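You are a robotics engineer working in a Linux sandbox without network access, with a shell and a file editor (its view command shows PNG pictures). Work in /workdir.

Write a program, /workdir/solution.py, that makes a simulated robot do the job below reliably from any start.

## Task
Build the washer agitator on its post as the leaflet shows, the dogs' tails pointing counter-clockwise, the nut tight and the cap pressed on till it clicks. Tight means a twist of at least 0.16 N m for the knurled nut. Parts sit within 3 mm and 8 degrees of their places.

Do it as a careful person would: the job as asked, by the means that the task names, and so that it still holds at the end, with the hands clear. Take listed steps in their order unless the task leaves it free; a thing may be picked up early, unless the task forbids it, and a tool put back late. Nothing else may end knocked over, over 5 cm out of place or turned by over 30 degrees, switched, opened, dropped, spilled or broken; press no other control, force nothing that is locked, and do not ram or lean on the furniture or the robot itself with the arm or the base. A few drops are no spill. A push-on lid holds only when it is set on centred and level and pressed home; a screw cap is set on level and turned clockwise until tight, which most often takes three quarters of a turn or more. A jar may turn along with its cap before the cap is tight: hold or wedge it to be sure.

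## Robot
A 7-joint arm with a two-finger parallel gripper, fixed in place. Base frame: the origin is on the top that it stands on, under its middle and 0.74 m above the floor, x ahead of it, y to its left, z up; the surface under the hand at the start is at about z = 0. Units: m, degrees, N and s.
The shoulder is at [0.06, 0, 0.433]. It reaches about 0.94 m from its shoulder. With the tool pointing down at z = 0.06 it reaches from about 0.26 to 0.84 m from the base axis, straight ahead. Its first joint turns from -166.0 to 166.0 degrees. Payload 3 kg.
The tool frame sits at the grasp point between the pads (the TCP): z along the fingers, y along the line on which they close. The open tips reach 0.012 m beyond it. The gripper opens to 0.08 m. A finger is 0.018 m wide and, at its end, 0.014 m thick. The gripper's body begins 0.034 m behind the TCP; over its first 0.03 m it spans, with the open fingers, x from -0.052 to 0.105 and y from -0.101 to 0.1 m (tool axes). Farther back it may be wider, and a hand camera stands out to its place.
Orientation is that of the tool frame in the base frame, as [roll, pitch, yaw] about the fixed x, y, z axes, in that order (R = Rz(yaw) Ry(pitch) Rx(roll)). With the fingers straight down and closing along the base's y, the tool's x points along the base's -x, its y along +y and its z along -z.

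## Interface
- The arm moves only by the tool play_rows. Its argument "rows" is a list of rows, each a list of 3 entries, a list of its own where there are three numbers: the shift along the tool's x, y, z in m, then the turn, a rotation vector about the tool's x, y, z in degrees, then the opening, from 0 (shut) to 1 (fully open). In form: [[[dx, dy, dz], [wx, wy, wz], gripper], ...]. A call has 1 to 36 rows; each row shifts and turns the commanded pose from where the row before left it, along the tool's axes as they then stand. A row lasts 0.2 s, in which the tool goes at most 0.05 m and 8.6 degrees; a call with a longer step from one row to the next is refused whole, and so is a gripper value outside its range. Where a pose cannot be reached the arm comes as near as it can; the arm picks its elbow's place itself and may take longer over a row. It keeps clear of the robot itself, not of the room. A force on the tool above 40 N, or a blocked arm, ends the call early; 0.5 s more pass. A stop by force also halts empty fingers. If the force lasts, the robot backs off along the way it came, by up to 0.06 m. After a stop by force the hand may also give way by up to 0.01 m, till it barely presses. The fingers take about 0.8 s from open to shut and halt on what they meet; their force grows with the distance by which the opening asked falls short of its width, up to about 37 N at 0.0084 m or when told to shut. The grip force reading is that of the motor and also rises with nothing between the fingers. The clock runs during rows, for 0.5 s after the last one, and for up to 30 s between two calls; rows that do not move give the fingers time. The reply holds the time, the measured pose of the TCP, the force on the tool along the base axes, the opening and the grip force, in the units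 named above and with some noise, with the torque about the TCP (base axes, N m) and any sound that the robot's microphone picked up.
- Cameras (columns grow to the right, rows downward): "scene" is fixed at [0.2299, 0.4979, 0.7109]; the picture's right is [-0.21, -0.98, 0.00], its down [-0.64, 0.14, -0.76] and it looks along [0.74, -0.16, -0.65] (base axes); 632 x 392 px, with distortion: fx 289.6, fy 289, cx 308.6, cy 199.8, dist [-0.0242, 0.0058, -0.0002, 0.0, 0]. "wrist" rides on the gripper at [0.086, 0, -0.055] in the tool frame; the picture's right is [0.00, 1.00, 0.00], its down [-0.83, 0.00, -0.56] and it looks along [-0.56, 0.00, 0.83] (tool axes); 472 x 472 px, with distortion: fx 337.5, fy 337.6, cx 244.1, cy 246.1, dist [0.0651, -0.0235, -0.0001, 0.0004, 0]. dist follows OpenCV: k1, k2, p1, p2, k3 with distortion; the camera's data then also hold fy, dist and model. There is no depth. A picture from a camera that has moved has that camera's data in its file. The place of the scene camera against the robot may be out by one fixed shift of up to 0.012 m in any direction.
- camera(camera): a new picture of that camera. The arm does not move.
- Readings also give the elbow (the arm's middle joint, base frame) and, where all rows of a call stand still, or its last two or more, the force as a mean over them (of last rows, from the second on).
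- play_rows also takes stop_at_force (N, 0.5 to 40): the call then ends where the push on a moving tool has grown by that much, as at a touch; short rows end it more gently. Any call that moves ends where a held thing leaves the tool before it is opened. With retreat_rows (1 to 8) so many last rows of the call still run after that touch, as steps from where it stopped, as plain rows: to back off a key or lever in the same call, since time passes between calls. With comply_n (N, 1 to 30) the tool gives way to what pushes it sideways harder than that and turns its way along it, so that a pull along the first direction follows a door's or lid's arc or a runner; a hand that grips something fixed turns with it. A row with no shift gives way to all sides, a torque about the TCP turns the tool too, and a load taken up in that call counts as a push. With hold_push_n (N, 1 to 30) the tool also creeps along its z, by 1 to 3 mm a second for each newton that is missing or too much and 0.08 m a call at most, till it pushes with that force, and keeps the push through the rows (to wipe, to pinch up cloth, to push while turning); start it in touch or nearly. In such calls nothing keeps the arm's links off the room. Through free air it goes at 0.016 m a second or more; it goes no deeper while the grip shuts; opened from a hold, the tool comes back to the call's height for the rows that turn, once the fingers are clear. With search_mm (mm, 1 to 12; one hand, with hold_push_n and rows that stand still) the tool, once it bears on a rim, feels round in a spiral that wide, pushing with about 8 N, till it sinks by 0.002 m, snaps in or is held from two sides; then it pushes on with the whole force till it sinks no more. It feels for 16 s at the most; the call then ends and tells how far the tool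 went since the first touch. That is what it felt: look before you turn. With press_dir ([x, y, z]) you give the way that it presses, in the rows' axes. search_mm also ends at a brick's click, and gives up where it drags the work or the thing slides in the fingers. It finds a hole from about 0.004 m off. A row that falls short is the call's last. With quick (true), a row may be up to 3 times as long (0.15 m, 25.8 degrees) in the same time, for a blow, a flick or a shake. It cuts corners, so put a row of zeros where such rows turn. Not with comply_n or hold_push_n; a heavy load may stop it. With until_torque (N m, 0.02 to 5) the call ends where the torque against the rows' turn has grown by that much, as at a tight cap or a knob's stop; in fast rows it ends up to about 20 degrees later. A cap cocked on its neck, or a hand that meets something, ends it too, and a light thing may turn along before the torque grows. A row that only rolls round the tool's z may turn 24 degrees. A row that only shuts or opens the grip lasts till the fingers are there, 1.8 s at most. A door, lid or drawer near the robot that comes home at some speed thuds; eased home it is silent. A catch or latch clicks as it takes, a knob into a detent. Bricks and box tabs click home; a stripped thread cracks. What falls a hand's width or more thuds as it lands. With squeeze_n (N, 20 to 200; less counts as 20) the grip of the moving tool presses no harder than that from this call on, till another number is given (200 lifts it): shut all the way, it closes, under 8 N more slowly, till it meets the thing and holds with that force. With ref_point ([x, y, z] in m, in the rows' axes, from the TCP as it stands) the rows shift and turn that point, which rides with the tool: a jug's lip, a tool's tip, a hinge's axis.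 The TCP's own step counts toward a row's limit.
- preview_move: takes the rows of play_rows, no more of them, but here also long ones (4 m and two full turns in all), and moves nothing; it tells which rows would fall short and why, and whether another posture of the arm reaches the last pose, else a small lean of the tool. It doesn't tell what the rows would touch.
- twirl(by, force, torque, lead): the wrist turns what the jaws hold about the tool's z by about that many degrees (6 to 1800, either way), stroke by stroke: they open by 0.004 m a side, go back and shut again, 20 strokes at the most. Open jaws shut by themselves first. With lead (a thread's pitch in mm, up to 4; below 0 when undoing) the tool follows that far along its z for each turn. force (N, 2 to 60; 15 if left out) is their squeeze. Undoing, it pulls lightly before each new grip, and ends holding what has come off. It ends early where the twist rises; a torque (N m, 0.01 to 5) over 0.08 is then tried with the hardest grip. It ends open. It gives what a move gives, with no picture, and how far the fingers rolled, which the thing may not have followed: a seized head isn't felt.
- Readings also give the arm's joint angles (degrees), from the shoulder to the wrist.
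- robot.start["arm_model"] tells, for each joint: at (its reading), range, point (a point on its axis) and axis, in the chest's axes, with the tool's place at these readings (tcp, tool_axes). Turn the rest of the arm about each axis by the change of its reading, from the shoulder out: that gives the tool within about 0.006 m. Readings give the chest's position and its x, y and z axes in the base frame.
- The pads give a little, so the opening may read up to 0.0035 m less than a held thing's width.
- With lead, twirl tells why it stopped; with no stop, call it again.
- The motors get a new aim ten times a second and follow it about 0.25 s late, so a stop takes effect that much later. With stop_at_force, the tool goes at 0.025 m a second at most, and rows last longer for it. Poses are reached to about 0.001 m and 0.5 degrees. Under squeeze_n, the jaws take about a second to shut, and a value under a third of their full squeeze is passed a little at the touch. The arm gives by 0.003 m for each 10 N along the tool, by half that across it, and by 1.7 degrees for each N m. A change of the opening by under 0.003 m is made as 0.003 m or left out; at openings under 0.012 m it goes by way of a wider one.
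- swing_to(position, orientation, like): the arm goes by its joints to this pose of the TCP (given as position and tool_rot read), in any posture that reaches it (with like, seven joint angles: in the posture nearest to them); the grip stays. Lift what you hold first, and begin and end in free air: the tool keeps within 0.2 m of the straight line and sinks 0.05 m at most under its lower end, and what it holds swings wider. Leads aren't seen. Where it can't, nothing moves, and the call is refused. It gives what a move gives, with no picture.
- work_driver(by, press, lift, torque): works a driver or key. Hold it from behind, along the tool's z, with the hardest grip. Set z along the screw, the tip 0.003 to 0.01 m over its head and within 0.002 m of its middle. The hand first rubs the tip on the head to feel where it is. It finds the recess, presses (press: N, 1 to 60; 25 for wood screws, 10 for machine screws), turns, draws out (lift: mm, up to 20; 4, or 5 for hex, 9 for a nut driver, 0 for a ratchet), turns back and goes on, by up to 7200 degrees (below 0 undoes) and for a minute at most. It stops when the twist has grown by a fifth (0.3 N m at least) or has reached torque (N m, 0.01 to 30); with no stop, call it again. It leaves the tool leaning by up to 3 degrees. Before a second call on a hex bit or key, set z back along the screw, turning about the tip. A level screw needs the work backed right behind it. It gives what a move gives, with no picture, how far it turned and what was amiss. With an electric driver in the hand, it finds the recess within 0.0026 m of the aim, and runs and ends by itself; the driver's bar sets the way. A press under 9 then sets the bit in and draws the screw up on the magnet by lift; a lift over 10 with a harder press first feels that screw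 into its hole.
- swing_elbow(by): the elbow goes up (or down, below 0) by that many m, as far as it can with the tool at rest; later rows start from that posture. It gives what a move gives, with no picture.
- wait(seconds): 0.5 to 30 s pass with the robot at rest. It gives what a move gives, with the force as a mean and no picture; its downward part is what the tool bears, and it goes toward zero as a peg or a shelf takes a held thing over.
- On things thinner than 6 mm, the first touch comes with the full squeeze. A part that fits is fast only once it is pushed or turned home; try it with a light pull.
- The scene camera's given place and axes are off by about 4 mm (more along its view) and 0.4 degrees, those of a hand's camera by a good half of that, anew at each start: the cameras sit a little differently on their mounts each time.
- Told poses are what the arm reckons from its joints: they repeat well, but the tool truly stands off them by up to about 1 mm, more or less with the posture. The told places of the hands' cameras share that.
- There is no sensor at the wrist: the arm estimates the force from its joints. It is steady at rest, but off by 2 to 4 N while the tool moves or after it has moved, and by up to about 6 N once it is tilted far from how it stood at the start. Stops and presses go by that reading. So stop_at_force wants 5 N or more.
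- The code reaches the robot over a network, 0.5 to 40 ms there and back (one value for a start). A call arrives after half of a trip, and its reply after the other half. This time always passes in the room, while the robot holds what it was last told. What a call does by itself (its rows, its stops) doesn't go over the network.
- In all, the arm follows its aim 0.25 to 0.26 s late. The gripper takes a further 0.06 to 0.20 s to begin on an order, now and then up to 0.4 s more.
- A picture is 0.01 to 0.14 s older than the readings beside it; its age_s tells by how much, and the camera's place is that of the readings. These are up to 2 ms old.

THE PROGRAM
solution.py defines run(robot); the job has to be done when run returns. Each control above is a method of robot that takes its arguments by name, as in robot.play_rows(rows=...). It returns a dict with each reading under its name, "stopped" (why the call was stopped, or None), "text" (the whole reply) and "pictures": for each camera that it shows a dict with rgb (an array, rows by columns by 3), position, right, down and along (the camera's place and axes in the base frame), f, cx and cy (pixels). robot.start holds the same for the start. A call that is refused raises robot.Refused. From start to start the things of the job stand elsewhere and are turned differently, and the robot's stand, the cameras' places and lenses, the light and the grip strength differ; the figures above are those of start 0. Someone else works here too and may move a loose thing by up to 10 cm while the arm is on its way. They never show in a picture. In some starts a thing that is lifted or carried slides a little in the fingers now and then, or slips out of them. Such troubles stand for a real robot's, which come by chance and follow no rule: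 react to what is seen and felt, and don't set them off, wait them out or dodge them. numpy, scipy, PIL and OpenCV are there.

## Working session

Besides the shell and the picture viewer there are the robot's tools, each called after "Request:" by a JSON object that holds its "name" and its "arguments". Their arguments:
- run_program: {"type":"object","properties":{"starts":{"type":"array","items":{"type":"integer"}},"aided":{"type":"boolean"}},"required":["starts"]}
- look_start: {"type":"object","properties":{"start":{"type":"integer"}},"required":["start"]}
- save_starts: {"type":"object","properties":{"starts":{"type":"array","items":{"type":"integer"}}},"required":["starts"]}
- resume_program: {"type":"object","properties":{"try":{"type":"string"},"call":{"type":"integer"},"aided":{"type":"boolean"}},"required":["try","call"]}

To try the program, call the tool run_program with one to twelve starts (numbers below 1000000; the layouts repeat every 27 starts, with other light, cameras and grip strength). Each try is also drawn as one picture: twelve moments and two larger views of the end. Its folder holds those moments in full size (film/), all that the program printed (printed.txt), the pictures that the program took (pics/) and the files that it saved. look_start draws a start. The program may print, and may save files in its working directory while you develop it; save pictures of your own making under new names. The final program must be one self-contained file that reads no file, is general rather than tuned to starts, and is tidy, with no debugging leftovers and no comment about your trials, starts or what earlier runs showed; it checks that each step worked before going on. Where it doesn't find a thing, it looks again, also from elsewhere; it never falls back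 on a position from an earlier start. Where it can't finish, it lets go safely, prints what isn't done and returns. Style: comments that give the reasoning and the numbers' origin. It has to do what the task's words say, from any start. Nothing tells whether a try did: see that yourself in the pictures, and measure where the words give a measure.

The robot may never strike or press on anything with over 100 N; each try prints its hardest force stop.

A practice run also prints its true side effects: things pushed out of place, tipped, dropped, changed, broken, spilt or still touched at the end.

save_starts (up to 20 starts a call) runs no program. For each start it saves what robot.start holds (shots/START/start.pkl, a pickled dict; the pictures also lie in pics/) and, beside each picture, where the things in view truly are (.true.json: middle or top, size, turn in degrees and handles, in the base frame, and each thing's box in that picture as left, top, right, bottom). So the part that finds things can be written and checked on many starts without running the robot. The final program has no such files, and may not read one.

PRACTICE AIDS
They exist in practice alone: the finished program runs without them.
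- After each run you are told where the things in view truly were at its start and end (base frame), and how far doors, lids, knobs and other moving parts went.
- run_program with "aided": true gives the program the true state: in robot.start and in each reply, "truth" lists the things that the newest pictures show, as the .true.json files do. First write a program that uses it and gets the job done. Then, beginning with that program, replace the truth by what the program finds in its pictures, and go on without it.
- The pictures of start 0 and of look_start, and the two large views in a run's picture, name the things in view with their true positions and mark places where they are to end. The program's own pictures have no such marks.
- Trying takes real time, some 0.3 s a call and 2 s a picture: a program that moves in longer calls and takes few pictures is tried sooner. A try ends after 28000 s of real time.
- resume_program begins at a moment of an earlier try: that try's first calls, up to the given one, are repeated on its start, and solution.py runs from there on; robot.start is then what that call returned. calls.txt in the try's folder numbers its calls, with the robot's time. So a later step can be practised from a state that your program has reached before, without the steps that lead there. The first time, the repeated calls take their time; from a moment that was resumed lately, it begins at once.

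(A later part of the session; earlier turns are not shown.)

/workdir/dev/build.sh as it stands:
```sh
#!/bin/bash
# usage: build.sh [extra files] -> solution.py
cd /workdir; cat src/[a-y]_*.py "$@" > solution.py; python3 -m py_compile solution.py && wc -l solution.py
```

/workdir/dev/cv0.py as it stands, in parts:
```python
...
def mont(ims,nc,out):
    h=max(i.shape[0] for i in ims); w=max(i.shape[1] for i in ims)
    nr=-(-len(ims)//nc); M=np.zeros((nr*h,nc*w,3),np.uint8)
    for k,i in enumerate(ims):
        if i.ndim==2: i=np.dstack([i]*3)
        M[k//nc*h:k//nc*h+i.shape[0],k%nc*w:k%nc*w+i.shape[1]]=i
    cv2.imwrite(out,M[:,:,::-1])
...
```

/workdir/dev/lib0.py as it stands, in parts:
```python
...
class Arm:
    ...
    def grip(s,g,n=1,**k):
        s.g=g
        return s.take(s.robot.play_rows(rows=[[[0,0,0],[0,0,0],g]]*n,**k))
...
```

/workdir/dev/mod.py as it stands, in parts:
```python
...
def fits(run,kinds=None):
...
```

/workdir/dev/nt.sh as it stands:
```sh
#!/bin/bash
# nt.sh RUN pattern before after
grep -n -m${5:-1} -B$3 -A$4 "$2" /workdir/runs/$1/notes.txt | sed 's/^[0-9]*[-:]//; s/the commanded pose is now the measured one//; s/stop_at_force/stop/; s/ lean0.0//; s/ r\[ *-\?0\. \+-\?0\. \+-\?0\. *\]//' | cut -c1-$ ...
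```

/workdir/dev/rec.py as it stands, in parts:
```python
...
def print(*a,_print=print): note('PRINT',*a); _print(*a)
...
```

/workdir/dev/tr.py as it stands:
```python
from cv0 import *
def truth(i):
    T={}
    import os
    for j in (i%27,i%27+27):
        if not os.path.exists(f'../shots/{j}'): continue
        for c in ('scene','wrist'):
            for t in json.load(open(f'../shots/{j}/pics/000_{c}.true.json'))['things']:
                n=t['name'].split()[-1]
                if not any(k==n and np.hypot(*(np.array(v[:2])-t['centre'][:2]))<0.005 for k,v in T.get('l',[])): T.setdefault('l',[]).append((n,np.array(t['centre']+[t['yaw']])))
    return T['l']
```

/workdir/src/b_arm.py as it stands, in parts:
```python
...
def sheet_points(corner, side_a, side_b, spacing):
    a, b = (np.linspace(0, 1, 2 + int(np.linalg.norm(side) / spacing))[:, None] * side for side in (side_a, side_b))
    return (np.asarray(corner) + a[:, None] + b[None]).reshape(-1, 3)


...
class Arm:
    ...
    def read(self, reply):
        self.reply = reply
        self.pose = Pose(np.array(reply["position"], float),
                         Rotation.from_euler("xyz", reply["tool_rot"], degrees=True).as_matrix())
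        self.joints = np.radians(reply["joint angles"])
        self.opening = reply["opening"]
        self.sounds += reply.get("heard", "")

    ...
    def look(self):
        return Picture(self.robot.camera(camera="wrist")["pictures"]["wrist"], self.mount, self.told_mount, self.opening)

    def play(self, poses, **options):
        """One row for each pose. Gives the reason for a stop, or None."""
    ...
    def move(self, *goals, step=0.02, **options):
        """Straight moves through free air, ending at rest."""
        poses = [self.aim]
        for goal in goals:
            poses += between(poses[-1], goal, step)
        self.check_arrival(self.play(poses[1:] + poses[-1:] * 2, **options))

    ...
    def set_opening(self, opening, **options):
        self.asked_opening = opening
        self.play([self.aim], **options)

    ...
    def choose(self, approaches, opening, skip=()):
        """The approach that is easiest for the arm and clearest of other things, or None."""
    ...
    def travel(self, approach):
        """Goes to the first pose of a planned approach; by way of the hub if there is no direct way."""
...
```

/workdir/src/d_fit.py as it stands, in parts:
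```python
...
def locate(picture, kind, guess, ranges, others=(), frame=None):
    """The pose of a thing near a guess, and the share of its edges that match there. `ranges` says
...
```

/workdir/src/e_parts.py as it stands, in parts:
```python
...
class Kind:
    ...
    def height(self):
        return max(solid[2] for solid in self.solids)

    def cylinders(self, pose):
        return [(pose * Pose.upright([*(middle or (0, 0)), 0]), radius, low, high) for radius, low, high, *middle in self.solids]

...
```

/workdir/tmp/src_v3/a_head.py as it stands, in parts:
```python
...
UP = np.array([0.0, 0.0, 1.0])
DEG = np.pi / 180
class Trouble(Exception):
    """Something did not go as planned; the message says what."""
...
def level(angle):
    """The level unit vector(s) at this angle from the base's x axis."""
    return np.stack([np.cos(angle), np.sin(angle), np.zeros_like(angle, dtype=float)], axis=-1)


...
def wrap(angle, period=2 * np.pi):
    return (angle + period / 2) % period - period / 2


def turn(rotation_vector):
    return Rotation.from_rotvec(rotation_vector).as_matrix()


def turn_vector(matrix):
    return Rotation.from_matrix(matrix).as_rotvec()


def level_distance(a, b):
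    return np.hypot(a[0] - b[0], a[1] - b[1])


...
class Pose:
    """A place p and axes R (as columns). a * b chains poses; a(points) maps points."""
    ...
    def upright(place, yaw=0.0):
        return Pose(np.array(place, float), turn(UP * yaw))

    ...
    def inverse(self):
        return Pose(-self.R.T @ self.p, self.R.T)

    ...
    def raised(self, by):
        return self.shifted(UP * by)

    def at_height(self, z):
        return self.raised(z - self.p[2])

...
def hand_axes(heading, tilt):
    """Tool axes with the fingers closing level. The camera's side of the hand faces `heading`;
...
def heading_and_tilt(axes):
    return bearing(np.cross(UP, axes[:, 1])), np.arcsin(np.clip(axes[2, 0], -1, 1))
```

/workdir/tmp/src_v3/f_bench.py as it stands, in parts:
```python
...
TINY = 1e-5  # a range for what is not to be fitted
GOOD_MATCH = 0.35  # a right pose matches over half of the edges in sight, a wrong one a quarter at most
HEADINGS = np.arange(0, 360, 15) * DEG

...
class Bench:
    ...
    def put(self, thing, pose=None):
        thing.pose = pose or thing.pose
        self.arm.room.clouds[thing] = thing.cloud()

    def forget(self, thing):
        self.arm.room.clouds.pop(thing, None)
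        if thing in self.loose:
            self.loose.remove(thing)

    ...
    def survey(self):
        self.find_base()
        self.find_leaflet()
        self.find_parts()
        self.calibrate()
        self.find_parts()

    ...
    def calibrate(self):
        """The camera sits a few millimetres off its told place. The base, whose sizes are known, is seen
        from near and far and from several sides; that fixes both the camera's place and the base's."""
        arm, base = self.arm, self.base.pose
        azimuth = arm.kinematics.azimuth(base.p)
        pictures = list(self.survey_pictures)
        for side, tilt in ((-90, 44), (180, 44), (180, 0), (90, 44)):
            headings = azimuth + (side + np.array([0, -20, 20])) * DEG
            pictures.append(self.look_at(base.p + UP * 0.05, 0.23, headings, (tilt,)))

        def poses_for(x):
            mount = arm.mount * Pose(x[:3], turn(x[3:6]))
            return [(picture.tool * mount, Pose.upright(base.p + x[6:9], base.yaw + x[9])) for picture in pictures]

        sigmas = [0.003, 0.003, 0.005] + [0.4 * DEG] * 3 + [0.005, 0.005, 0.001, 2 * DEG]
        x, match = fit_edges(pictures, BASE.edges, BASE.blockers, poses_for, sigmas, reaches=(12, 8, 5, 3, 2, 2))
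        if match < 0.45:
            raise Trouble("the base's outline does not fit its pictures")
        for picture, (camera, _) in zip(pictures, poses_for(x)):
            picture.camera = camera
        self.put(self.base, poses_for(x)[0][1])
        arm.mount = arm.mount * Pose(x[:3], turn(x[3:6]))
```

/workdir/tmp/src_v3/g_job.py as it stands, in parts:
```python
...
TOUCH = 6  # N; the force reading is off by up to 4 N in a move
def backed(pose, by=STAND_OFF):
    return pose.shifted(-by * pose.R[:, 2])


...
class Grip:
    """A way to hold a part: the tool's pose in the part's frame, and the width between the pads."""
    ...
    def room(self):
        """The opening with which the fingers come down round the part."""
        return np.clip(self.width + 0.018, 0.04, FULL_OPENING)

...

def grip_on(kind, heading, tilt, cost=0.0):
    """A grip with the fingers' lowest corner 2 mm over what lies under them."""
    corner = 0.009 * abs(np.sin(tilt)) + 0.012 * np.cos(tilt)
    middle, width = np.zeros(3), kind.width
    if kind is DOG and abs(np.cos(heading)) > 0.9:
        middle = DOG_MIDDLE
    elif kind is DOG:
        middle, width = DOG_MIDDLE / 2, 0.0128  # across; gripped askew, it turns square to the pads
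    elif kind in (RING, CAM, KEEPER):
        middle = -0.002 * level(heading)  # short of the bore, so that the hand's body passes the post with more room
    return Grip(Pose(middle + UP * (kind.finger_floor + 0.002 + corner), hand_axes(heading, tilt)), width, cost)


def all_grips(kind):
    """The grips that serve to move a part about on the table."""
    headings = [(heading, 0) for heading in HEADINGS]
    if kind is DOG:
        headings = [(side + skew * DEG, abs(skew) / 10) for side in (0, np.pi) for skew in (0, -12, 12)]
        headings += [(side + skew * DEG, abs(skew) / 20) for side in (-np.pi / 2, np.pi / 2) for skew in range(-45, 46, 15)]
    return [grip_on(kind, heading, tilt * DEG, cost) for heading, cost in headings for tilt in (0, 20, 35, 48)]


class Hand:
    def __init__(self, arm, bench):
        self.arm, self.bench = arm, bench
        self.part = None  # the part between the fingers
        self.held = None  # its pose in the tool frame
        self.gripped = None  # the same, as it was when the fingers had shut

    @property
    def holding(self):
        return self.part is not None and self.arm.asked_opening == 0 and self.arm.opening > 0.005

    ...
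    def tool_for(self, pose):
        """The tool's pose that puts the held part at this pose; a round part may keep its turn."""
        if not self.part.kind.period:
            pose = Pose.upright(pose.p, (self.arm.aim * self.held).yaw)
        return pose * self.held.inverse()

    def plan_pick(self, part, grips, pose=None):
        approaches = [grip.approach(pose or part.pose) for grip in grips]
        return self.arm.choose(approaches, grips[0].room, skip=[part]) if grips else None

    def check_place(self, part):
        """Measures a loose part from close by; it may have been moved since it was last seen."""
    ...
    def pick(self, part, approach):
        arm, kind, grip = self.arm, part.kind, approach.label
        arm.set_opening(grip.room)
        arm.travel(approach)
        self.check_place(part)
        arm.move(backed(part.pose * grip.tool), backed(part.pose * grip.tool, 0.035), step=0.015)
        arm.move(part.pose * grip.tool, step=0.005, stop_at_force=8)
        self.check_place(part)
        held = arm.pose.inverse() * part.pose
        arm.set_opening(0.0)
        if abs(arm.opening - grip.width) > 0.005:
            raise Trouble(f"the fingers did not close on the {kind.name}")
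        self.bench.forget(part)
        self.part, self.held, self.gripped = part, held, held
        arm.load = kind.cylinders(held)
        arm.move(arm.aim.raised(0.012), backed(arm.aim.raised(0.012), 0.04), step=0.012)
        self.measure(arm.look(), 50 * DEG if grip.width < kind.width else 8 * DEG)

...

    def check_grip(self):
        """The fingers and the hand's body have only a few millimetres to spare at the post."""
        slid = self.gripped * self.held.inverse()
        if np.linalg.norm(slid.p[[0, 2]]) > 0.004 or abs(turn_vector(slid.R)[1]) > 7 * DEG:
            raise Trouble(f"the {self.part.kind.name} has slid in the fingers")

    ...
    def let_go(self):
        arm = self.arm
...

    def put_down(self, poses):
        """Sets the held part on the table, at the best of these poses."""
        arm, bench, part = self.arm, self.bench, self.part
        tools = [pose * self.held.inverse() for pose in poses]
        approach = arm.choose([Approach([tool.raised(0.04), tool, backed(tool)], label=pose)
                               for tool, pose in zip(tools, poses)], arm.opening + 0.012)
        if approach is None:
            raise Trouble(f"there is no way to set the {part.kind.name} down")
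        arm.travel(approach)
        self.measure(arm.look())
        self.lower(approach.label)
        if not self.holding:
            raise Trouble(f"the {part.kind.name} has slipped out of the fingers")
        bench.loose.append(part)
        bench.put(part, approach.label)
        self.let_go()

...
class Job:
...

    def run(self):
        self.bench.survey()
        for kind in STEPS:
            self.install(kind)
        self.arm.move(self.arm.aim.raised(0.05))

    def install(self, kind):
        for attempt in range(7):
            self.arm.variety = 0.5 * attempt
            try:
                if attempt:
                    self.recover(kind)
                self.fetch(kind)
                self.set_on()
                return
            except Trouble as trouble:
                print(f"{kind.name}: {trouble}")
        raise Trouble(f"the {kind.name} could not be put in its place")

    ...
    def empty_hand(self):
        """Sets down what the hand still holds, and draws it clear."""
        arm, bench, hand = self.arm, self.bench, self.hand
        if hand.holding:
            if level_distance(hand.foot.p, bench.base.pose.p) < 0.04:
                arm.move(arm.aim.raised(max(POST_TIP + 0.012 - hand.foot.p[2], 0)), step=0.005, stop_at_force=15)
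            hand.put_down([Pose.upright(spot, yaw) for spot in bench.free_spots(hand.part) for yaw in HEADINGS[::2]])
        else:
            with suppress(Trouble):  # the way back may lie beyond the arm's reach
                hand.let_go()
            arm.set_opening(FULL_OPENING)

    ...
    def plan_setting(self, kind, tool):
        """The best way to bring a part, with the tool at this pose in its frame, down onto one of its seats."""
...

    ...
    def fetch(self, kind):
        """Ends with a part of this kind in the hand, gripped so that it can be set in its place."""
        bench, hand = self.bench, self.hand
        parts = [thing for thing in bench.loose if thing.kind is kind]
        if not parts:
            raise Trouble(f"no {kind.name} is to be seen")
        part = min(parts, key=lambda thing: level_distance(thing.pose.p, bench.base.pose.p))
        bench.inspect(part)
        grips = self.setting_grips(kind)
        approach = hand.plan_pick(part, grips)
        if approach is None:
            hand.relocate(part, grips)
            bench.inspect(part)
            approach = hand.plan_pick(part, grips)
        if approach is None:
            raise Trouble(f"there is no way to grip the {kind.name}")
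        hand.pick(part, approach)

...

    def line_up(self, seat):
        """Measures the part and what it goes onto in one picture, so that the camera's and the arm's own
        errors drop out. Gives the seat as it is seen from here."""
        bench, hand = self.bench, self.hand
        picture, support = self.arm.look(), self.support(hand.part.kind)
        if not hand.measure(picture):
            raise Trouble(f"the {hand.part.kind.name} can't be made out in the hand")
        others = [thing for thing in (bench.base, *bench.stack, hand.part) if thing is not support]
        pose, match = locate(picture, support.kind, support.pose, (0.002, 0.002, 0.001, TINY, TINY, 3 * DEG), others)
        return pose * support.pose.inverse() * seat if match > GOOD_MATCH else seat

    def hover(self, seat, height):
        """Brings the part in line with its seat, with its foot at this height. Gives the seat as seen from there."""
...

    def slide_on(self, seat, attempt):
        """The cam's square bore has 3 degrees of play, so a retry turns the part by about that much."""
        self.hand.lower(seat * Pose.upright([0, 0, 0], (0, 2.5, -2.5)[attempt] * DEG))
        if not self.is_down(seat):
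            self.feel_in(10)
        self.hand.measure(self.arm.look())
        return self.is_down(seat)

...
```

```bash
cd /workdir/dev; cat > t15.py <<'E'
from mod import *
import collections
S=collections.defaultdict(list)
for run in ('021_start4','021_start5','021_start6','021_start7','021_start2','021_start3'):
    FF=fits(run); held=None
    for a,f in zip(FF,FF[1:]):
        if f['who']!='measure' or f['ranges'][2]!=0.004: continue
        tool=f['picture'].tool
        first=a['who']=='check_place'
        if first: held=tool.inverse()*f['guess']
        rg=list(f['ranges'])
        if not first: rg[1]=0.0005; rg[5]=min(rg[5],4*DEG)
        g=tool*held
        pose,m=locate(f['picture'],f['kind'],g,rg,f['others'],f['frame'])
        d=(pose.p-g.p)@f['frame'].R*1000; r=turn_vector(pose.R@g.R.T)@f['frame'].R/DEG
        if first:
            h=tool.inverse()*pose; held=Pose(np.array([held.p[0],h.p[1],held.p[2]]),turn(UP@tool.R*r[2]*DEG)@held.R)
        if m>0.55: S[f['kind'].name,first].append([d[0],d[2],r[1],d[1],r[2]])
for k,v in sorted(S.items()): v=np.array(v); print(k,len(v),'mean',v.mean(0).round(2),'std',v.std(0).round(2),'max',np.abs(v).max(0).round(1))
E
python3 t15.py
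```

```text
('bearing ring', False) 18 mean [ 0.13 -0.13  0.22  0.    0.  ] std [0.5  0.82 0.44 0.03 0.  ] max [1.1 1.4 0.9 0.1 0. ]
('bearing ring', True) 6 mean [ 0.34  0.32 -0.19 -0.1  -0.  ] std [0.52 0.78 0.68 0.52 0.  ] max [1.3 1.6 1.2 1.1 0. ]
('cap', False) 9 mean [-0.43 -0.06 -0.03  0.    0.  ] std [0.52 0.52 0.5  0.03 0.  ] max [1.1 0.8 0.8 0.1 0. ]
('cap', True) 3 mean [-0.41 -0.18 -0.2  -0.17 -0.  ] std [0.51 0.76 0.15 0.78 0.  ] max [1.  1.2 0.4 1.  0. ]
('dog keeper', False) 15 mean [0.17 1.06 0.67 0.01 0.  ] std [0.72 0.9  0.37 0.04 0.  ] max [1.3 2.3 1.4 0.1 0. ]
('dog keeper', True) 6 mean [ 0.18  1.37  0.52 -0.69 -0.  ] std [0.69 0.91 0.08 0.36 0.  ] max [1.4 2.6 0.6 1.1 0. ]
('knurled nut', False) 12 mean [-0.28 -0.28  0.11 -0.02 -0.  ] std [0.52 0.44 0.38 0.03 0.  ] max [1.1 1.  0.9 0.1 0. ]
('knurled nut', True) 5 mean [-0.22 -0.1   0.18 -0.43  0.  ] std [0.72 0.54 0.21 0.23 0.  ] max [1.2 1.  0.4 0.7 0. ]
('ratchet cam', False) 18 mean [ 0.19  0.04  0.16  0.02 -0.02] std [0.51 0.7  0.22 0.06 0.06] max [1.2 1.4 0.5 0.2 0.1]
('ratchet cam', True) 6 mean [ 0.38  0.77  0.02 -0.25  0.07] std [0.51 0.66 0.16 0.53 0.16] max [1.5 1.7 0.2 0.9 0.3]
('ratchet dog', False) 72 mean [ 0.15 -0.45 -0.03 -0.    0.04] std [0.88 0.53 0.63 0.06 0.58] max [3.5 1.6 2.1 0.2 1.7]
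('ratchet dog', True) 27 mean [-0.05 -0.53 -0.16 -0.09  1.75] std [0.66 0.67 0.73 0.48 5.63] max [ 1.3  2.1  1.6  0.9 22.2]
('spiral auger', False) 15 mean [ 0.15  0.04 -0.17 -0.03 -0.  ] std [1.65 1.01 1.32 0.14 0.  ] max [6.  1.8 5.  0.3 0. ]
('spiral auger', True) 5 mean [-0.38  0.19  0.22 -0.2   0.  ] std [0.61 0.89 0.07 0.27 0.  ] max [1.4 1.4 0.3 0.6 0. ]
```

```bash
cd /workdir; python3 - <<'E'
def sub(f,a,b):
    s=open(f).read(); assert s.count(a)==1,(f,a,s.count(a)); open(f,'w').write(s.replace(a,b))
def cut(f,a,b,new):
    s=open(f).read(); i=s.index(a); j=s.index(b,i) if b else len(s); open(f,'w').write(s[:i]+new+s[j:])
F='src/f_bench.py'; G='src/g_job.py'; B='src/b_arm.py'
sub(B,'''        self.opening = reply["opening"]
''','''        self.opening, self.grip_force = reply["opening"], reply["grasp_force"]
''')
sub(F,'''        self.put(self.base, poses_for(x)[0][1])
''','''        self.put(self.base, poses_for(x)[0][1])
        arm.room.clouds["plate"] = self.base.pose(sheet_points((-0.085, -0.085, 0.005), (0.17, 0, 0), (0, 0.17, 0), 0.006))
''')
sub(G,'''def grip_on(kind, heading, tilt, cost=0.0):
    """A grip with the fingers' lowest corner 2 mm over what lies under them."""''','''def grip_on(kind, heading, tilt, cost=0.0, short=0.0):
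    """A grip with the fingers' lowest corner 2 mm over what lies under them, `short` of the part's middle."""''')
sub(G,'''        middle = -0.002 * level(heading)  # short of the bore, so that the hand's body passes the post with more room
    return Grip(Pose(middle + UP * (kind.finger_floor + 0.002 + corner), hand_axes(heading, tilt)), width, cost)
''','''        short = max(short, 0.002)  # the hand's body then passes the post with more room
    place = middle - short * level(heading) + UP * (kind.finger_floor + 0.002 + corner)
    return Grip(Pose(place, hand_axes(heading, tilt)), width, cost)
''')
sub(G,'''    return [grip_on(kind, heading, tilt * DEG, cost) for heading, cost in headings for tilt in (0, 20, 35, 48)]
''','''    grips = [grip_on(kind, heading, tilt * DEG, cost) for heading, cost in headings for tilt in (0, 20, 35, 48)]
    # The arm reaches farthest with the hand tilted by 41 degrees; the pads then reach 15 mm beyond the TCP.
    return grips + [grip_on(kind, heading, 41 * DEG, cost + 1, short=0.008) for heading, cost in headings]
''')
sub(G,'''        self.gripped = None  # the same, as it was when the fingers had shut
''','''        self.gripped = None  # the same, as it was when the fingers had shut
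        self.failed = []  # tool poses at which a grip came to nothing
''')
sub(G,'''self.arm.asked_opening == 0 and self.arm.opening > 0.005''','''self.arm.grip_force > 10 and self.arm.opening > 0.005''')
sub(G,'''        approaches = [grip.approach(pose or part.pose) for grip in grips]
        return self.arm.choose(approaches, grips[0].room, skip=[part]) if grips else None
''','''        def has_failed(tool):
            return any(np.linalg.norm(tool.p - other.p) < 0.01 and np.linalg.norm(turn_vector(tool.R @ other.R.T)) < 20 * DEG
                       for other in self.failed)

        approaches = [grip.approach(pose or part.pose) for grip in grips]
        approaches = [approach for approach in approaches if not has_failed(approach.poses[-1])]
        return self.arm.choose(approaches, grips[0].room, skip=[part]) if approaches else None
''')
cut(G,'''        arm.move(backed(part.pose * grip.tool), backed(part''','''    def check_grip''','''        self.failed.append(part.pose * grip.tool)
        arm.move(backed(part.pose * grip.tool), backed(part.pose * grip.tool, 0.035), step=0.015)
        arm.move(part.pose * grip.tool, step=0.005, stop_at_force=8)
        self.check_place(part)
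        held = arm.pose.inverse() * part.pose
        arm.set_opening(0.0)
        if abs(arm.opening - grip.width) > 0.005:
            raise Trouble(f"the fingers did not close on the {kind.name}")
        self.failed.pop()
        self.bench.forget(part)
        self.part, self.held, self.gripped = part, held, held
        arm.load = kind.cylinders(held)
        arm.move(arm.aim.raised(0.012), backed(arm.aim.raised(0.012), 0.04), step=0.012)
        self.measure(across=0.0025, twist=50 * DEG if grip.width < kind.width else 8 * DEG)

    def measure(self, picture=None, across=0.0005, twist=4 * DEG):
        """Finds the part in the hand again: it may have slid along the pads or turned on them, and the
        shutting fingers shift it `across` and `twist` it. Tells whether it could be made out."""
        picture = picture or self.arm.look()
        kind, tool = self.part.kind, picture.tool
        if not self.holding:
            raise Trouble(f"the {kind.name} has slipped out of the fingers")
        frame, twist = Pose.upright(tool.p, heading_and_tilt(tool.R)[0]), twist if kind.period else TINY
        guess, best = tool * self.held, 0.0
        # A wide search finds some match anywhere, so it has to be clearly better than the narrow one.
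        for slide, pitch, least in ((0.004, 6 * DEG, GOOD_MATCH), (0.012, 25 * DEG, SURE_MATCH)):
            if best < SURE_MATCH:
                pose, match = locate(picture, kind, guess, (slide, across, slide, 1 * DEG, pitch, twist),
                                     [self.bench.base, *self.bench.stack], frame)
                if match > max(least, best + 0.2):
                    self.held, best = tool.inverse() * pose, match
        self.part.pose, self.arm.load = tool * self.held, kind.cylinders(self.held)
        return best > 0

''')
s=open(G).read().replace('measure(arm.look())','measure()').replace('measure(self.arm.look())','measure()'); open(G,'w').write(s)
sub(F,'''GOOD_MATCH = 0.35  # a right pose matches over half of the edges in sight, a wrong one a quarter at most
''','''GOOD_MATCH = 0.35  # a right pose matches over half of the edges in sight, a wrong one mostly under a quarter
SURE_MATCH = 0.6
''')
cut(G,'''    def line_up(self''','''    def slide_on''','''    def hover(self, place, seat, height):
        """Brings the part in line with its seat, with its foot at this height. The part and its support are
        then measured in one picture, so that the camera's and the arm's own errors drop out. `place` is
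        the seat in the support's frame. Gives the seat as it is seen from here."""
        arm, bench, hand = self.arm, self.bench, self.hand
        goal, support = hand.tool_for(seat.at_height(height)), self.support(hand.part.kind)
        arm.move(arm.aim.at_height(max(arm.aim.p[2], goal.p[2])), goal, step=0.005, stop_at_force=TOUCH + 2)
        picture = arm.look()
        hand.measure(picture)
        hand.check_grip()
        others = [thing for thing in (bench.base, *bench.stack, hand.part) if thing is not support]
        pose, match = locate(picture, support.kind, support.pose, (0.003, 0.003, 0.001, TINY, TINY, 6 * DEG), others)
        if match > GOOD_MATCH + 0.1:
            seat = pose * place
        arm.move(hand.tool_for(seat.at_height(height)))
        return seat

    def feel_in(self, push):
        """Lets the part, which bears on a rim, feel round for the way in and go down it."""
        arm = self.arm
        arm.play([arm.aim] * 4, hold_push_n=push, search_mm=2.5, press_dir=(arm.aim.R.T @ -UP).tolist())

    def set_on(self):
        arm, bench, hand = self.arm, self.bench, self.hand
        part, kind = hand.part, hand.part.kind
        hand.check_grip()
        approach = self.plan_setting(kind, hand.held.inverse())
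        if approach is None:
            raise Trouble(f"there is no way to bring the {kind.name} to its place")
        arm.travel(approach)
        place = self.support(kind).pose.inverse() * approach.label
        seat = self.hover(place, approach.label, hand.foot.p[2])
        for attempt in range(3):
            seat = self.hover(place, seat, kind.entry + 0.004)
            if {NUT: self.screw_on, CAP: self.press_on}.get(kind, self.slide_on)(seat, attempt):
                break
        else:
            raise Trouble(f"the {kind.name} does not go down to its place")
        hand.let_go()
        ranges = (0.003, 0.003, 0.004, TINY, TINY, 12 * DEG if kind.period else TINY)
        pose, match = locate(arm.look(), kind, seat, ranges, [bench.base, *bench.stack])
        bench.stack.append(part)
        bench.put(part, pose.at_height(seat.p[2]))

    def is_down(self, seat):
        """Whatever a part can catch on lies 6 mm or more over its seat, and beside its pin a dog is 8 mm off."""
        foot = self.hand.foot.p
        return foot[2] < seat.p[2] + 0.0025 and level_distance(foot, seat.p) < 0.003

''')
sub(G,'''        part = min(parts, key=lambda thing: level_distance(thing.pose.p, bench.base.pose.p))
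''','''        part = min(parts, key=lambda thing: level_distance(thing.pose.p, bench.base.pose.p) + arm.variety * arm.chance.random() / 4)
''')
sub(G,'''        bench, hand = self.bench, self.hand
        parts = [thing''','''        arm, bench, hand = self.arm, self.bench, self.hand
        parts = [thing''')
E
dev/build.sh dev/rec.py; grep -h -A1 "o35\|o3[0-9]\.[0-9] g0" /dev/null; cd dev; cat > t16.py <<'E'
from mod import *
import collections
S=collections.defaultdict(list)
for run in ('019_start0','019_start1','021_start4','021_start5','021_start6','021_start7','021_start2','021_start3'):
    for f in fits(run):
        if f['who'] in('set_on','line_up'): S[f['who'],f['kind'].name].append([f['match'],*((f['pose'].p-f['guess'].p)*1000),wrap(f['pose'].yaw-f['guess'].yaw)/DEG])
for k,v in sorted(S.items()): v=np.array(v); print(k,len(v),'m',np.percentile(v[:,0],[0,10,50]).round(2),'std',v[:,1:].std(0).round(1),'max',np.abs(v[:,1:]).max(0).round(1))
E
python3 t16.py
```

```text
1560 solution.py
('line_up', 'base') 94 m [0.54 0.73 0.89] std [0.3 0.3 0.2 0.1] max [0.8 1.1 0.8 0.4]
('line_up', 'ratchet cam') 71 m [0.38 0.7  0.8 ] std [0.7 0.5 0.3 1.2] max [2.  1.7 0.7 3.2]
('set_on', 'bearing ring') 8 m [0.73 0.78 0.87] std [0.3 0.3 0.6 0. ] max [0.5 0.4 2.1 0. ]
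('set_on', 'cap') 5 m [0.74 0.74 0.96] std [0.3 0.9 0.6 0. ] max [1.5 1.3 1.7 0. ]
('set_on', 'dog keeper') 7 m [0.65 0.69 0.86] std [0.6 0.6 0.9 0. ] max [0.8 1.3 1.9 0. ]
('set_on', 'knurled nut') 6 m [0.85 0.86 0.89] std [0.3 0.9 0.9 0. ] max [0.5 2.  1.3 0. ]
('set_on', 'ratchet cam') 8 m [0.77 0.8  0.85] std [0.3 0.4 0.6 0.1] max [1.  0.6 1.6 0.3]
('set_on', 'ratchet dog') 28 m [0.44 0.69 1.  ] std [1.  0.8 0.5 1.4] max [3.6 1.7 1.5 5.5]
('set_on', 'spiral auger') 7 m [0.56 0.58 0.65] std [0.6 0.3 0.8 0. ] max [1.2 0.6 1.2 0. ]
```

```bash
cd /workdir; python3 - <<'E'
def sub(f,a,b):
    s=open(f).read(); assert s.count(a)==1,(f,a,s.count(a)); open(f,'w').write(s.replace(a,b))
def cut(f,a,b,new):
    s=open(f).read(); i=s.index(a); j=s.index(b,i) if b else len(s); open(f,'w').write(s[:i]+new+s[j:])
G='src/g_job.py'
cut(G,'''    def run(self):''','''    def install(''','''    def run(self):
        arm, bench = self.arm, self.bench
        try:
            bench.survey()
            for kind in STEPS:
                self.install(kind)
            print("The agitator is built.")
        except Trouble as trouble:
            print(f"Stopped, because {trouble}. Not done: {', '.join(kind.name for kind in STEPS[len(bench.stack):])}.")
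            with suppress(Trouble):
                self.empty_hand()
        with suppress(Trouble):
            arm.move(arm.aim.raised(0.05))

''')
E
dev/build.sh dev/rec.py
```

```text
1568 solution.py
```

Request:
{"name": "run_program", "arguments": {"starts": [2,3,5,7,12,13], "aided": true}}

```text
start 2: the program ran to its end; ended at 593 s after 336 calls; force stops 0; side effects: none; picture: runs/025_start2/film.png
truly, at the start (base frame, m): bearing ring middle [0.703, 0.193, 0.005], turned -116.0 degrees; ratchet cam middle [0.379, 0.115, 0.017], turned 87.0 degrees; ratchet dog middle [0.312, 0.204, 0.006], turned 0.0 degrees; ratchet dog middle [0.219, 0.26, 0.006], turned -136.0 degrees; ratchet dog middle [0.514, -0.007, 0.006], turned -149.0 degrees; ratchet dog middle [0.431, 0.012, 0.006], turned -72.0 degrees; dog keeper middle [0.409, 0.385, 0.008], turned 126.0 degrees; spiral auger middle [0.639, 0.306, 0.041], turned -152.0 degrees; knurled nut middle [0.581, 0.454, 0.01], turned -136.0 degrees; agitator cap middle [0.822, 0.373, 0.016], turned 143.0 degrees
truly, at the end (base frame, m): spiral auger middle [0.489, 0.239, 0.091], turned -91.0 degrees; agitator cap middle [0.489, 0.233, 0.141], turned -116.0 degrees; leaflet middle [0.212, 0.459, 0.133], turned 43.0 degrees
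The agitator is built.
calls 337 real 362 cpu 28

start 3: the program ran to its end; ended at 632 s after 363 calls; force stops 0; side effects: none; picture: runs/025_start3/film.png
truly, at the start (base frame, m): bearing ring middle [0.342, 0.364, 0.005], turned 123.0 degrees; ratchet cam middle [0.486, 0.446, 0.017], turned -85.0 degrees; ratchet dog middle [0.245, 0.246, 0.006], turned 22.0 degrees; ratchet dog middle [0.641, 0.558, 0.006], turned -72.0 degrees; ratchet dog middle [0.622, 0.611, 0.006], turned -157.0 degrees; ratchet dog middle [0.402, 0.403, 0.006], turned -123.0 degrees; dog keeper middle [0.743, 0.288, 0.008], turned -177.0 degrees; spiral auger middle [0.309, 0.13, 0.041], turned -19.0 degrees; knurled nut middle [0.298, 0.312, 0.01], turned -110.0 degrees; agitator cap middle [0.202, 0.288, 0.016], turned -132.0 degrees
truly, at the end (base frame, m): spiral auger middle [0.425, 0.263, 0.091], turned -18.0 degrees; agitator cap middle [0.431, 0.261, 0.141], turned -176.0 degrees; leaflet middle [0.599, -0.045, 0.133], turned -150.0 degrees
The agitator is built.
calls 364 real 376 cpu 29

start 5: the program ran to its end; ended at 572 s after 319 calls; force stops 0; side effects: none; picture: runs/025_start5/film.png
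truly, at the start (base frame, m): bearing ring middle [0.303, -0.128, 0.005], turned 56.0 degrees; ratchet cam middle [0.462, -0.456, 0.017], turned 57.0 degrees; ratchet dog middle [0.045, -0.275, 0.006], turned 128.0 degrees; ratchet dog middle [0.146, -0.319, 0.006], turned -120.0 degrees; ratchet dog middle [0.228, -0.434, 0.006], turned 76.0 degrees; ratchet dog middle [0.247, -0.372, 0.006], turned 46.0 degrees; dog keeper middle [0.336, -0.291, 0.008], turned 102.0 degrees; spiral auger middle [0.717, -0.279, 0.041], turned -35.0 degrees; knurled nut middle [0.579, -0.408, 0.01], turned -73.0 degrees; agitator cap middle [0.724, -0.45, 0.016], turned 167.0 degrees; leaflet middle [0.606, 0.047, 0.133], turned -3.0 degrees
truly, at the end (base frame, m): spiral auger middle [0.513, -0.275, 0.091], turned -110.0 degrees; agitator cap middle [0.511, -0.28, 0.141], turned 31.0 degrees; leaflet middle [0.606, 0.047, 0.133], turned -3.0 degrees
ratchet dog: the ratchet dog is not where it was
The agitator is built.
calls 320 real 356 cpu 28

start 7: the program ran to its end; ended at 841 s after 475 calls; force stops 0; side effects: none; picture: runs/025_start7/film.png
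truly, at the start (base frame, m): bearing ring middle [0.377, 0.156, 0.005], turned 81.0 degrees; ratchet cam middle [0.617, 0.027, 0.017], turned 21.0 degrees; ratchet dog middle [0.625, -0.104, 0.006], turned -145.0 degrees; ratchet dog middle [0.439, 0.187, 0.006], turned -9.0 degrees; ratchet dog middle [0.883, -0.064, 0.006], turned 36.0 degrees; ratchet dog middle [0.698, 0.076, 0.006], turned -169.0 degrees; dog keeper middle [0.784, 0.084, 0.008], turned -151.0 degrees; spiral auger middle [0.473, -0.152, 0.041], turned 177.0 degrees; knurled nut middle [0.343, 0.069, 0.01], turned -137.0 degrees; agitator cap middle [0.259, -0.015, 0.016], turned -29.0 degrees; leaflet middle [0.552, -0.349, 0.133], turned 175.0 degrees
truly, at the end (base frame, m): spiral auger middle [0.496, -0.019, 0.091], turned -171.0 degrees; agitator cap middle [0.49, -0.02, 0.141], turned -29.0 degrees; leaflet middle [0.552, -0.349, 0.133], turned 175.0 degrees
ratchet dog: a move was cut short (the held thing left the tool; the commanded pose is now the measured one)
ratchet dog: the ratchet dog has slid in the fingers
ratchet dog: the ratchet dog has slid in the fingers
ratchet dog: the ratchet dog has slid in the fingers
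ratchet dog: a move was cut short (the held thing left the tool; the commanded pose is now the measured one)
The agitator is built.
calls 476 real 541 cpu 46

start 12: the program ran to its end; ended at 506 s after 366 calls; force stops 0; side effects: none; picture: runs/025_start12/film.png
truly, at the start (base frame, m): bearing ring middle [0.598, 0.068, 0.005], turned 109.0 degrees; ratchet cam middle [0.523, -0.131, 0.017], turned -95.0 degrees; ratchet dog middle [0.397, 0.149, 0.006], turned -8.0 degrees; ratchet dog middle [0.604, 0.138, 0.006], turned 69.0 degrees; ratchet dog middle [0.59, -0.021, 0.006], turned -57.0 degrees; ratchet dog middle [0.71, 0.162, 0.006], turned -109.0 degrees; dog keeper middle [0.767, -0.004, 0.008], turned 38.0 degrees; spiral auger middle [0.205, 0.011, 0.041], turned -16.0 degrees; knurled nut middle [0.34, 0.08, 0.01], turned 112.0 degrees; agitator cap middle [0.33, 0.174, 0.016], turned 149.0 degrees
truly, at the end (base frame, m): ratchet cam middle [0.44, 0.03, 0.077], turned 1.0 degrees; ratchet dog middle [0.411, 0.022, 0.07], turned -179.0 degrees; dog keeper middle [0.44, 0.03, 0.085], turned -52.0 degrees; spiral auger middle [0.205, 0.011, 0.041], turned -16.0 degrees; knurled nut middle [0.34, 0.08, 0.01], turned 112.0 degrees; agitator cap middle [0.33, 0.174, 0.016], turned 149.0 degrees; leaflet middle [0.423, -0.331, 0.133], turned 174.0 degrees
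ratchet cam: a move was cut short (stopped in row 7: the force on the tool changed by as much as was asked; the commanded pose now lies on the row's line, as far along as the tool got)
spiral auger: the spiral auger is not where it was
spiral auger: the spiral auger is not where it was
spiral auger: the spiral auger is not where it was
spiral auger: the spiral auger is not where it was
spiral auger: the spiral auger is not where it was
spiral auger: the spiral auger is not where it was
spiral auger: the spiral auger is not where it was
Stopped, because the spiral auger could not be put in its place. Not done: spiral auger, knurled nut, cap.
calls 367 real 321 cpu 41

start 13: the program ran to its end; ended at 536 s after 296 calls; force stops 0; side effects: none; picture: runs/025_start13/film.png
truly, at the start (base frame, m): bearing ring middle [0.783, 0.082, 0.005], turned 82.0 degrees; ratchet cam middle [0.637, 0.079, 0.017], turned -59.0 degrees; ratchet dog middle [0.488, 0.182, 0.006], turned -67.0 degrees; ratchet dog middle [0.789, -0.001, 0.006], turned 124.0 degrees; ratchet dog middle [0.733, 0.196, 0.006], turned 37.0 degrees; ratchet dog middle [0.772, -0.119, 0.006], turned -128.0 degrees; dog keeper middle [0.648, -0.062, 0.008], turned -48.0 degrees; spiral auger middle [0.3, 0.05, 0.041], turned -78.0 degrees; knurled nut middle [0.319, -0.126, 0.01], turned -50.0 degrees; agitator cap middle [0.173, 0.098, 0.016], turned 67.0 degrees; leaflet middle [0.417, -0.352, 0.133], turned -170.0 degrees
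truly, at the end (base frame, m): spiral auger middle [0.49, -0.015, 0.091], turned -92.0 degrees; agitator cap middle [0.49, -0.021, 0.141], turned 57.0 degrees; leaflet middle [0.417, -0.352, 0.133], turned -170.0 degrees
The agitator is built.
calls 297 real 341 cpu 24
```

```bash
cd /workdir; grep -n "TROUBLE in set_on\|TROUBLE in pick\|left the tool\|thud" runs/025_start7/notes.txt | cut -c1-140; dev/nt.sh 025_start7 'TROUBLE' 7 0 1 150; echo; grep -n -B6 "TROUBLE in set_on: the ratchet dog has slid" runs/025_start7/notes.txt | grep " L\|pick\|TROU" | cut -c1-130
```

```text
212:  #171 swing 0  t227.6 p[845.8 -66.9 96.1] F[-0.7, 0.8, -0.7] o0.0 g33.8 [-6, 68, -4, 66, 57, 42, 77] stopped: the held thing left the t
213:TROUBLE in put_down: a move was cut short (the held thing left the tool; the commanded pose is now the measured one)
214:TROUBLE in relocate: a move was cut short (the held thing left the tool; the commanded pose is now the measured one)
215:PRINT ratchet dog: a move was cut short (the held thing left the tool; the commanded pose is now the measured one)
277:TROUBLE in set_on: the ratchet dog has slid in the fingers
336:TROUBLE in set_on: the ratchet dog has slid in the fingers
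386:TROUBLE in set_on: the ratchet dog has slid in the fingers
392:  #313 swing 0  t456.2 p[628.9 175.4 219.8] F[-0.3, -1.4, -2.1] o0.0 g28.8 [15, 25, 2, 119, -6, 34, -129] heard: thud | stopped: the hel
393:TROUBLE in put_down: a move was cut short (the held thing left the tool; the commanded pose is now the measured one)
394:TROUBLE in recover: a move was cut short (the held thing left the tool; the commanded pose is now the measured one)
395:PRINT ratchet dog: a move was cut short (the held thing left the tool; the commanded pose is now the measured one)
  #166 play_ 1  t223.0 p[875.9 -67.5 17.0] F[-1.4, -0.3, -0.6] o25.2 g42.8  
  #167 play_ 7  t224.9 p[855.2 -82.8 59.4] F[-1.1, 0.1, -0.4] o25.2 g42.9  
 L63 #168 et dog m0.77 p[864.5 -84.1 41.8] yaw37.7 lean0.6 d[-0.3 0.1 -0.7] r[0.  0.5 0.5]
put_down 
  #169 swing 0  t226.2 p[854.5 -83.3 99.7] F[-1.7, -0.3, -0.5] o25.2 g42.9 [-7, 66, -1, 69, 68, 31, 79] 
REFUSED swing_to it found no way there; nothing moved
  #171 swing 0  t227.6 p[845.8 -66.9 96.1] F[-0.7, 0.8, -0.7] o0.0 g33.8 [-6, 68, -4, 66, 57, 42, 77] stopped: the held thing left the tool; 
TROUBLE in put_down: a move was cut short (the held thing left the tool; )

275- L76 #222 et dog m0.37 p[459.1 -17.9 91.7] yaw-179.8 lean0.8 d[-0.8 0.0 0.3] r[ 0.   0.5 -0.1]
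276- L77 #222 et dog m0.70 p[473.4 -17.4 84.1] yaw-179.6 lean7.3 d[13.5 -0.0 -7.4] r[ 0.  -7.7  0.1]
277:TROUBLE in set_on: the ratchet dog has slid in the fingers
331- L91 #267 et dog m0.40 p[458.6 -19.8 76.0] yaw179.1 lean0.4 d[-0.3 0.0 0.2] r[ 0.  -0.1  0. ]
332- L92 #267 et dog m0.41 p[463.0 -20.5 69.2] yaw179.5 lean10.1 d[4.2 -0.0 -6.6] r[ 0.  10.3  0.3]
334- L93 #269 et dog m0.44 p[460.4 -17.6 78.5] yaw-179.0 lean0.6 d[-0.3 0.0 -0.0] r[0.  0.4 0.3]
335- L94 #269 et dog m0.65 p[469.5 -18.8 77.0] yaw-179.2 lean2.3 d[8.9 -0.0 -1.5] r[-0.  -2.5  0.1]
336:TROUBLE in set_on: the ratchet dog has slid in the fingers
380- L103 #307 et dog m0.57 p[472.6 -18.0 83.4] yaw-179.7 lean2.4 d[12.3 -0.0 -7.9] r[ 0.  -2.4  0.1]
381- L104 #307 et cam m0.82 p[490.0 -18.7 60.0] yaw-0.1 lean0.0 d[1.6 0.3 -0.4] r[ 0.   0.  -0.4]
384- L105 #310 et dog m0.44 p[463.8 -18.0 80.6] yaw-179.6 lean0.8 d[2.4 -0.0 -1.9] r[ 0.  -0.8  0.4]
385- L106 #310 et dog m0.65 p[470.1 -18.0 78.2] yaw-179.9 lean7.9 d[8.8 -0.0 -4.3] r[ 0.  -7.9  0.1]
386:TROUBLE in set_on: the ratchet dog has slid in the fingers
```

```bash
cd /workdir; dev/nt.sh 025_start12 'TROUBLE' 9 0 1 150;  dev/nt.sh 025_start12 'install spiral' 0 16 1 150; grep "  parts" runs/025_start12/notes.txt | cut -c1-200
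```

```text
 L15 #49 et cam m0.85 p[522.4 -131.5 0.8] yaw-5.2 d[0.2 0.1 0.0] r[ 0.  -0.  -5.2]
 L16 #49 et dog m0.51 p[582.9 -25.8 0.8] yaw5.4 d[1.4 3.2 0.0] r[-0.  -0.   5.4]
  grip cost 0.1 heading 175 tilt 44
pick ratchet cam 
  #50 play_ 1  t71.1 p[560.2 -133.3 182.0] F[-1.0, 2.9, -3.4] o40.6 g0.1  
  #51 swing 0  t72.5 p[572.7 -135.8 85.6] F[-2.2, 2.2, -2.7] o40.6 g0.1 [-12, 55, -1, 86, -4, 82, -5] 
 L17 #52 et cam m0.84 p[522.4 -131.3 0.8] yaw-5.0 d[-0.1 0.2 0.0] r[0.  0.  0.2]
  #53 play_ 6  t74.3 p[548.4 -133.9 59.9] F[-2.4, 2.9, -2.2] o40.6 g0.0  
  #54 play_ 10 {'stop': 8} t76.2 p[531.7 -132.6 41.8] F[-2.3, 4.1, -2.1] o40.6 g0.1  stopped in row 7: TOUCH
TROUBLE in pick: a move was cut short (stopped in row 7: the force on the tool changed by as much as was asked; the commanded pose now lies on the row
install spiral auger
inspect spiral auger
  #245 swing 0  t329.2 p[491.2 28.1 179.9] F[-1.2, 3.4, -3.2] o79.6 g0.2 [2, 31, 0, 116, 2, 78, 1] 
  #246 swing 0  t330.7 p[320.8 10.1 179.8] F[-1.7, 2.9, -2.7] o79.6 g0.2 [2, 18, 0, 143, 1, 74, 0] 
  #247 swing 0  t331.4 p[320.6 10.0 177.6] F[-1.4, 3.7, -2.0] o79.6 g0.1 [2, 19, 0, 143, 1, 74, 0] 
 L86 #248  auger m0.45 p[218.7 8.7 0.8] yaw-0.0 d[-5.1 -5.0 0.0]
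  grip cost 0.7 heading 180 tilt 48
pick spiral auger 
  #249 play_ 1  t332.7 p[320.6 10.0 177.6] F[-1.4, 3.7, -2.0] o71.8 g0.1  
  #250 swing 0  t333.9 p[271.0 8.5 123.8] F[-0.1, 3.3, -1.4] o71.8 g0.0 [2, 20, 0, 154, 2, 54, 0] 
 L87 #251  auger m0.23 p[218.7 11.6 0.8] yaw0.0 d[0.0 2.9 0.0]
TROUBLE in pick: the spiral auger is not where it was
PRINT spiral auger: the spiral auger is not where it was
recover spiral auger
  #252 play_ 8  t336.1 p[322.8 8.8 171.7] F[-3.4, 2.9, -3.2] o71.8 g0.1  
  #253 play_ 1  t337.0 p[322.8 8.8 171.6] F[-3.4, 2.9, -3.3] o79.6 g0.1  
  #254 play_ 1  t337.8 p[322.8 8.8 171.6] F[-3.5, 2.8, -3.3] o79.6 g0.1  
  parts  dog[399 149] cap[332 173] eper[764 -7]  cam[520 -130] uger[227 15]  dog[586 -24] ring[595 66]  dog[707 158]  dog[608 137]  nut[372 -36]
  parts cap[330 173]  dog[398 150] eper[767 -4]  cam[522 -131] ring[596 68] uger[227 13]  dog[707 162]  dog[588 -22]  dog[606 138]  nut[371 -38]
  parts cap[330 173]  dog[398 150] eper[767 -4]  cam[522 -131] uger[226 12]  dog[707 162]  dog[589 -22]  dog[606 138]  nut[371 -38]
  parts cap[330 173] uger[226 13]  nut[371 -37]
  parts cap[330 173] uger[227 13]  nut[371 -37]
  parts cap[330 173] uger[245 23]  nut[371 -38]
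  parts cap[330 173] uger[590 -277]  nut[371 -38]
  parts cap[330 173] uger[430 -239]  nut[371 -38]
  parts cap[330 173] uger[210 4]  nut[371 -38]
```

```bash
cd /workdir/dev; python3 - <<'E'
from mod import *
ims=[]
for run,ks in (('025_start12',(248,251,52)),('025_start7',(222,269,310))):
    L=pickle.load(open(f'../runs/{run}/log.pkl','rb'))
    for k in ks: ims.append(np.asarray(L[k][2]['pictures']['wrist']['rgb']))
mont(ims,3,'/workdir/tmp/m.png')
E
cat tk.py; python3 tk.py 025_start7 dog 160 330 | cut -c1-170 | awk '!s[$2$3$4$5$6$7$8$9$10$11$12$13]++' | head -40
```

```text
import pickle,sys
L=pickle.load(open(f'/workdir/runs/{sys.argv[1]}/log.pkl','rb'))
last=set()
for k,(n,kw,r) in enumerate(L):
    if isinstance(r,dict) and n=='camera' and (len(sys.argv)<4 or int(sys.argv[3])<=k<=int(sys.argv[4])):
        for t in r.get('truth',[]):
            if sys.argv[2] in t['name']:
                key=(tuple(round(c/0.003) for c in t['centre']),round(t['tilt']/4))
                if key not in last: last.add(key); print(k,t['centre'],t['yaw'],t['tilt'],end=' | ')
print()
162 [0.483, 0.009, 0.07] 90.0 0 | 162 [0.883, -0.064, 0.006] 36.0 0 | 162 [0.498, -0.048, 0.07] -89.0 0 | 162 [0.784, 0.084, 0.008] -151.0 0 | 168 [0.861, -0.079, 0.048] 
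```

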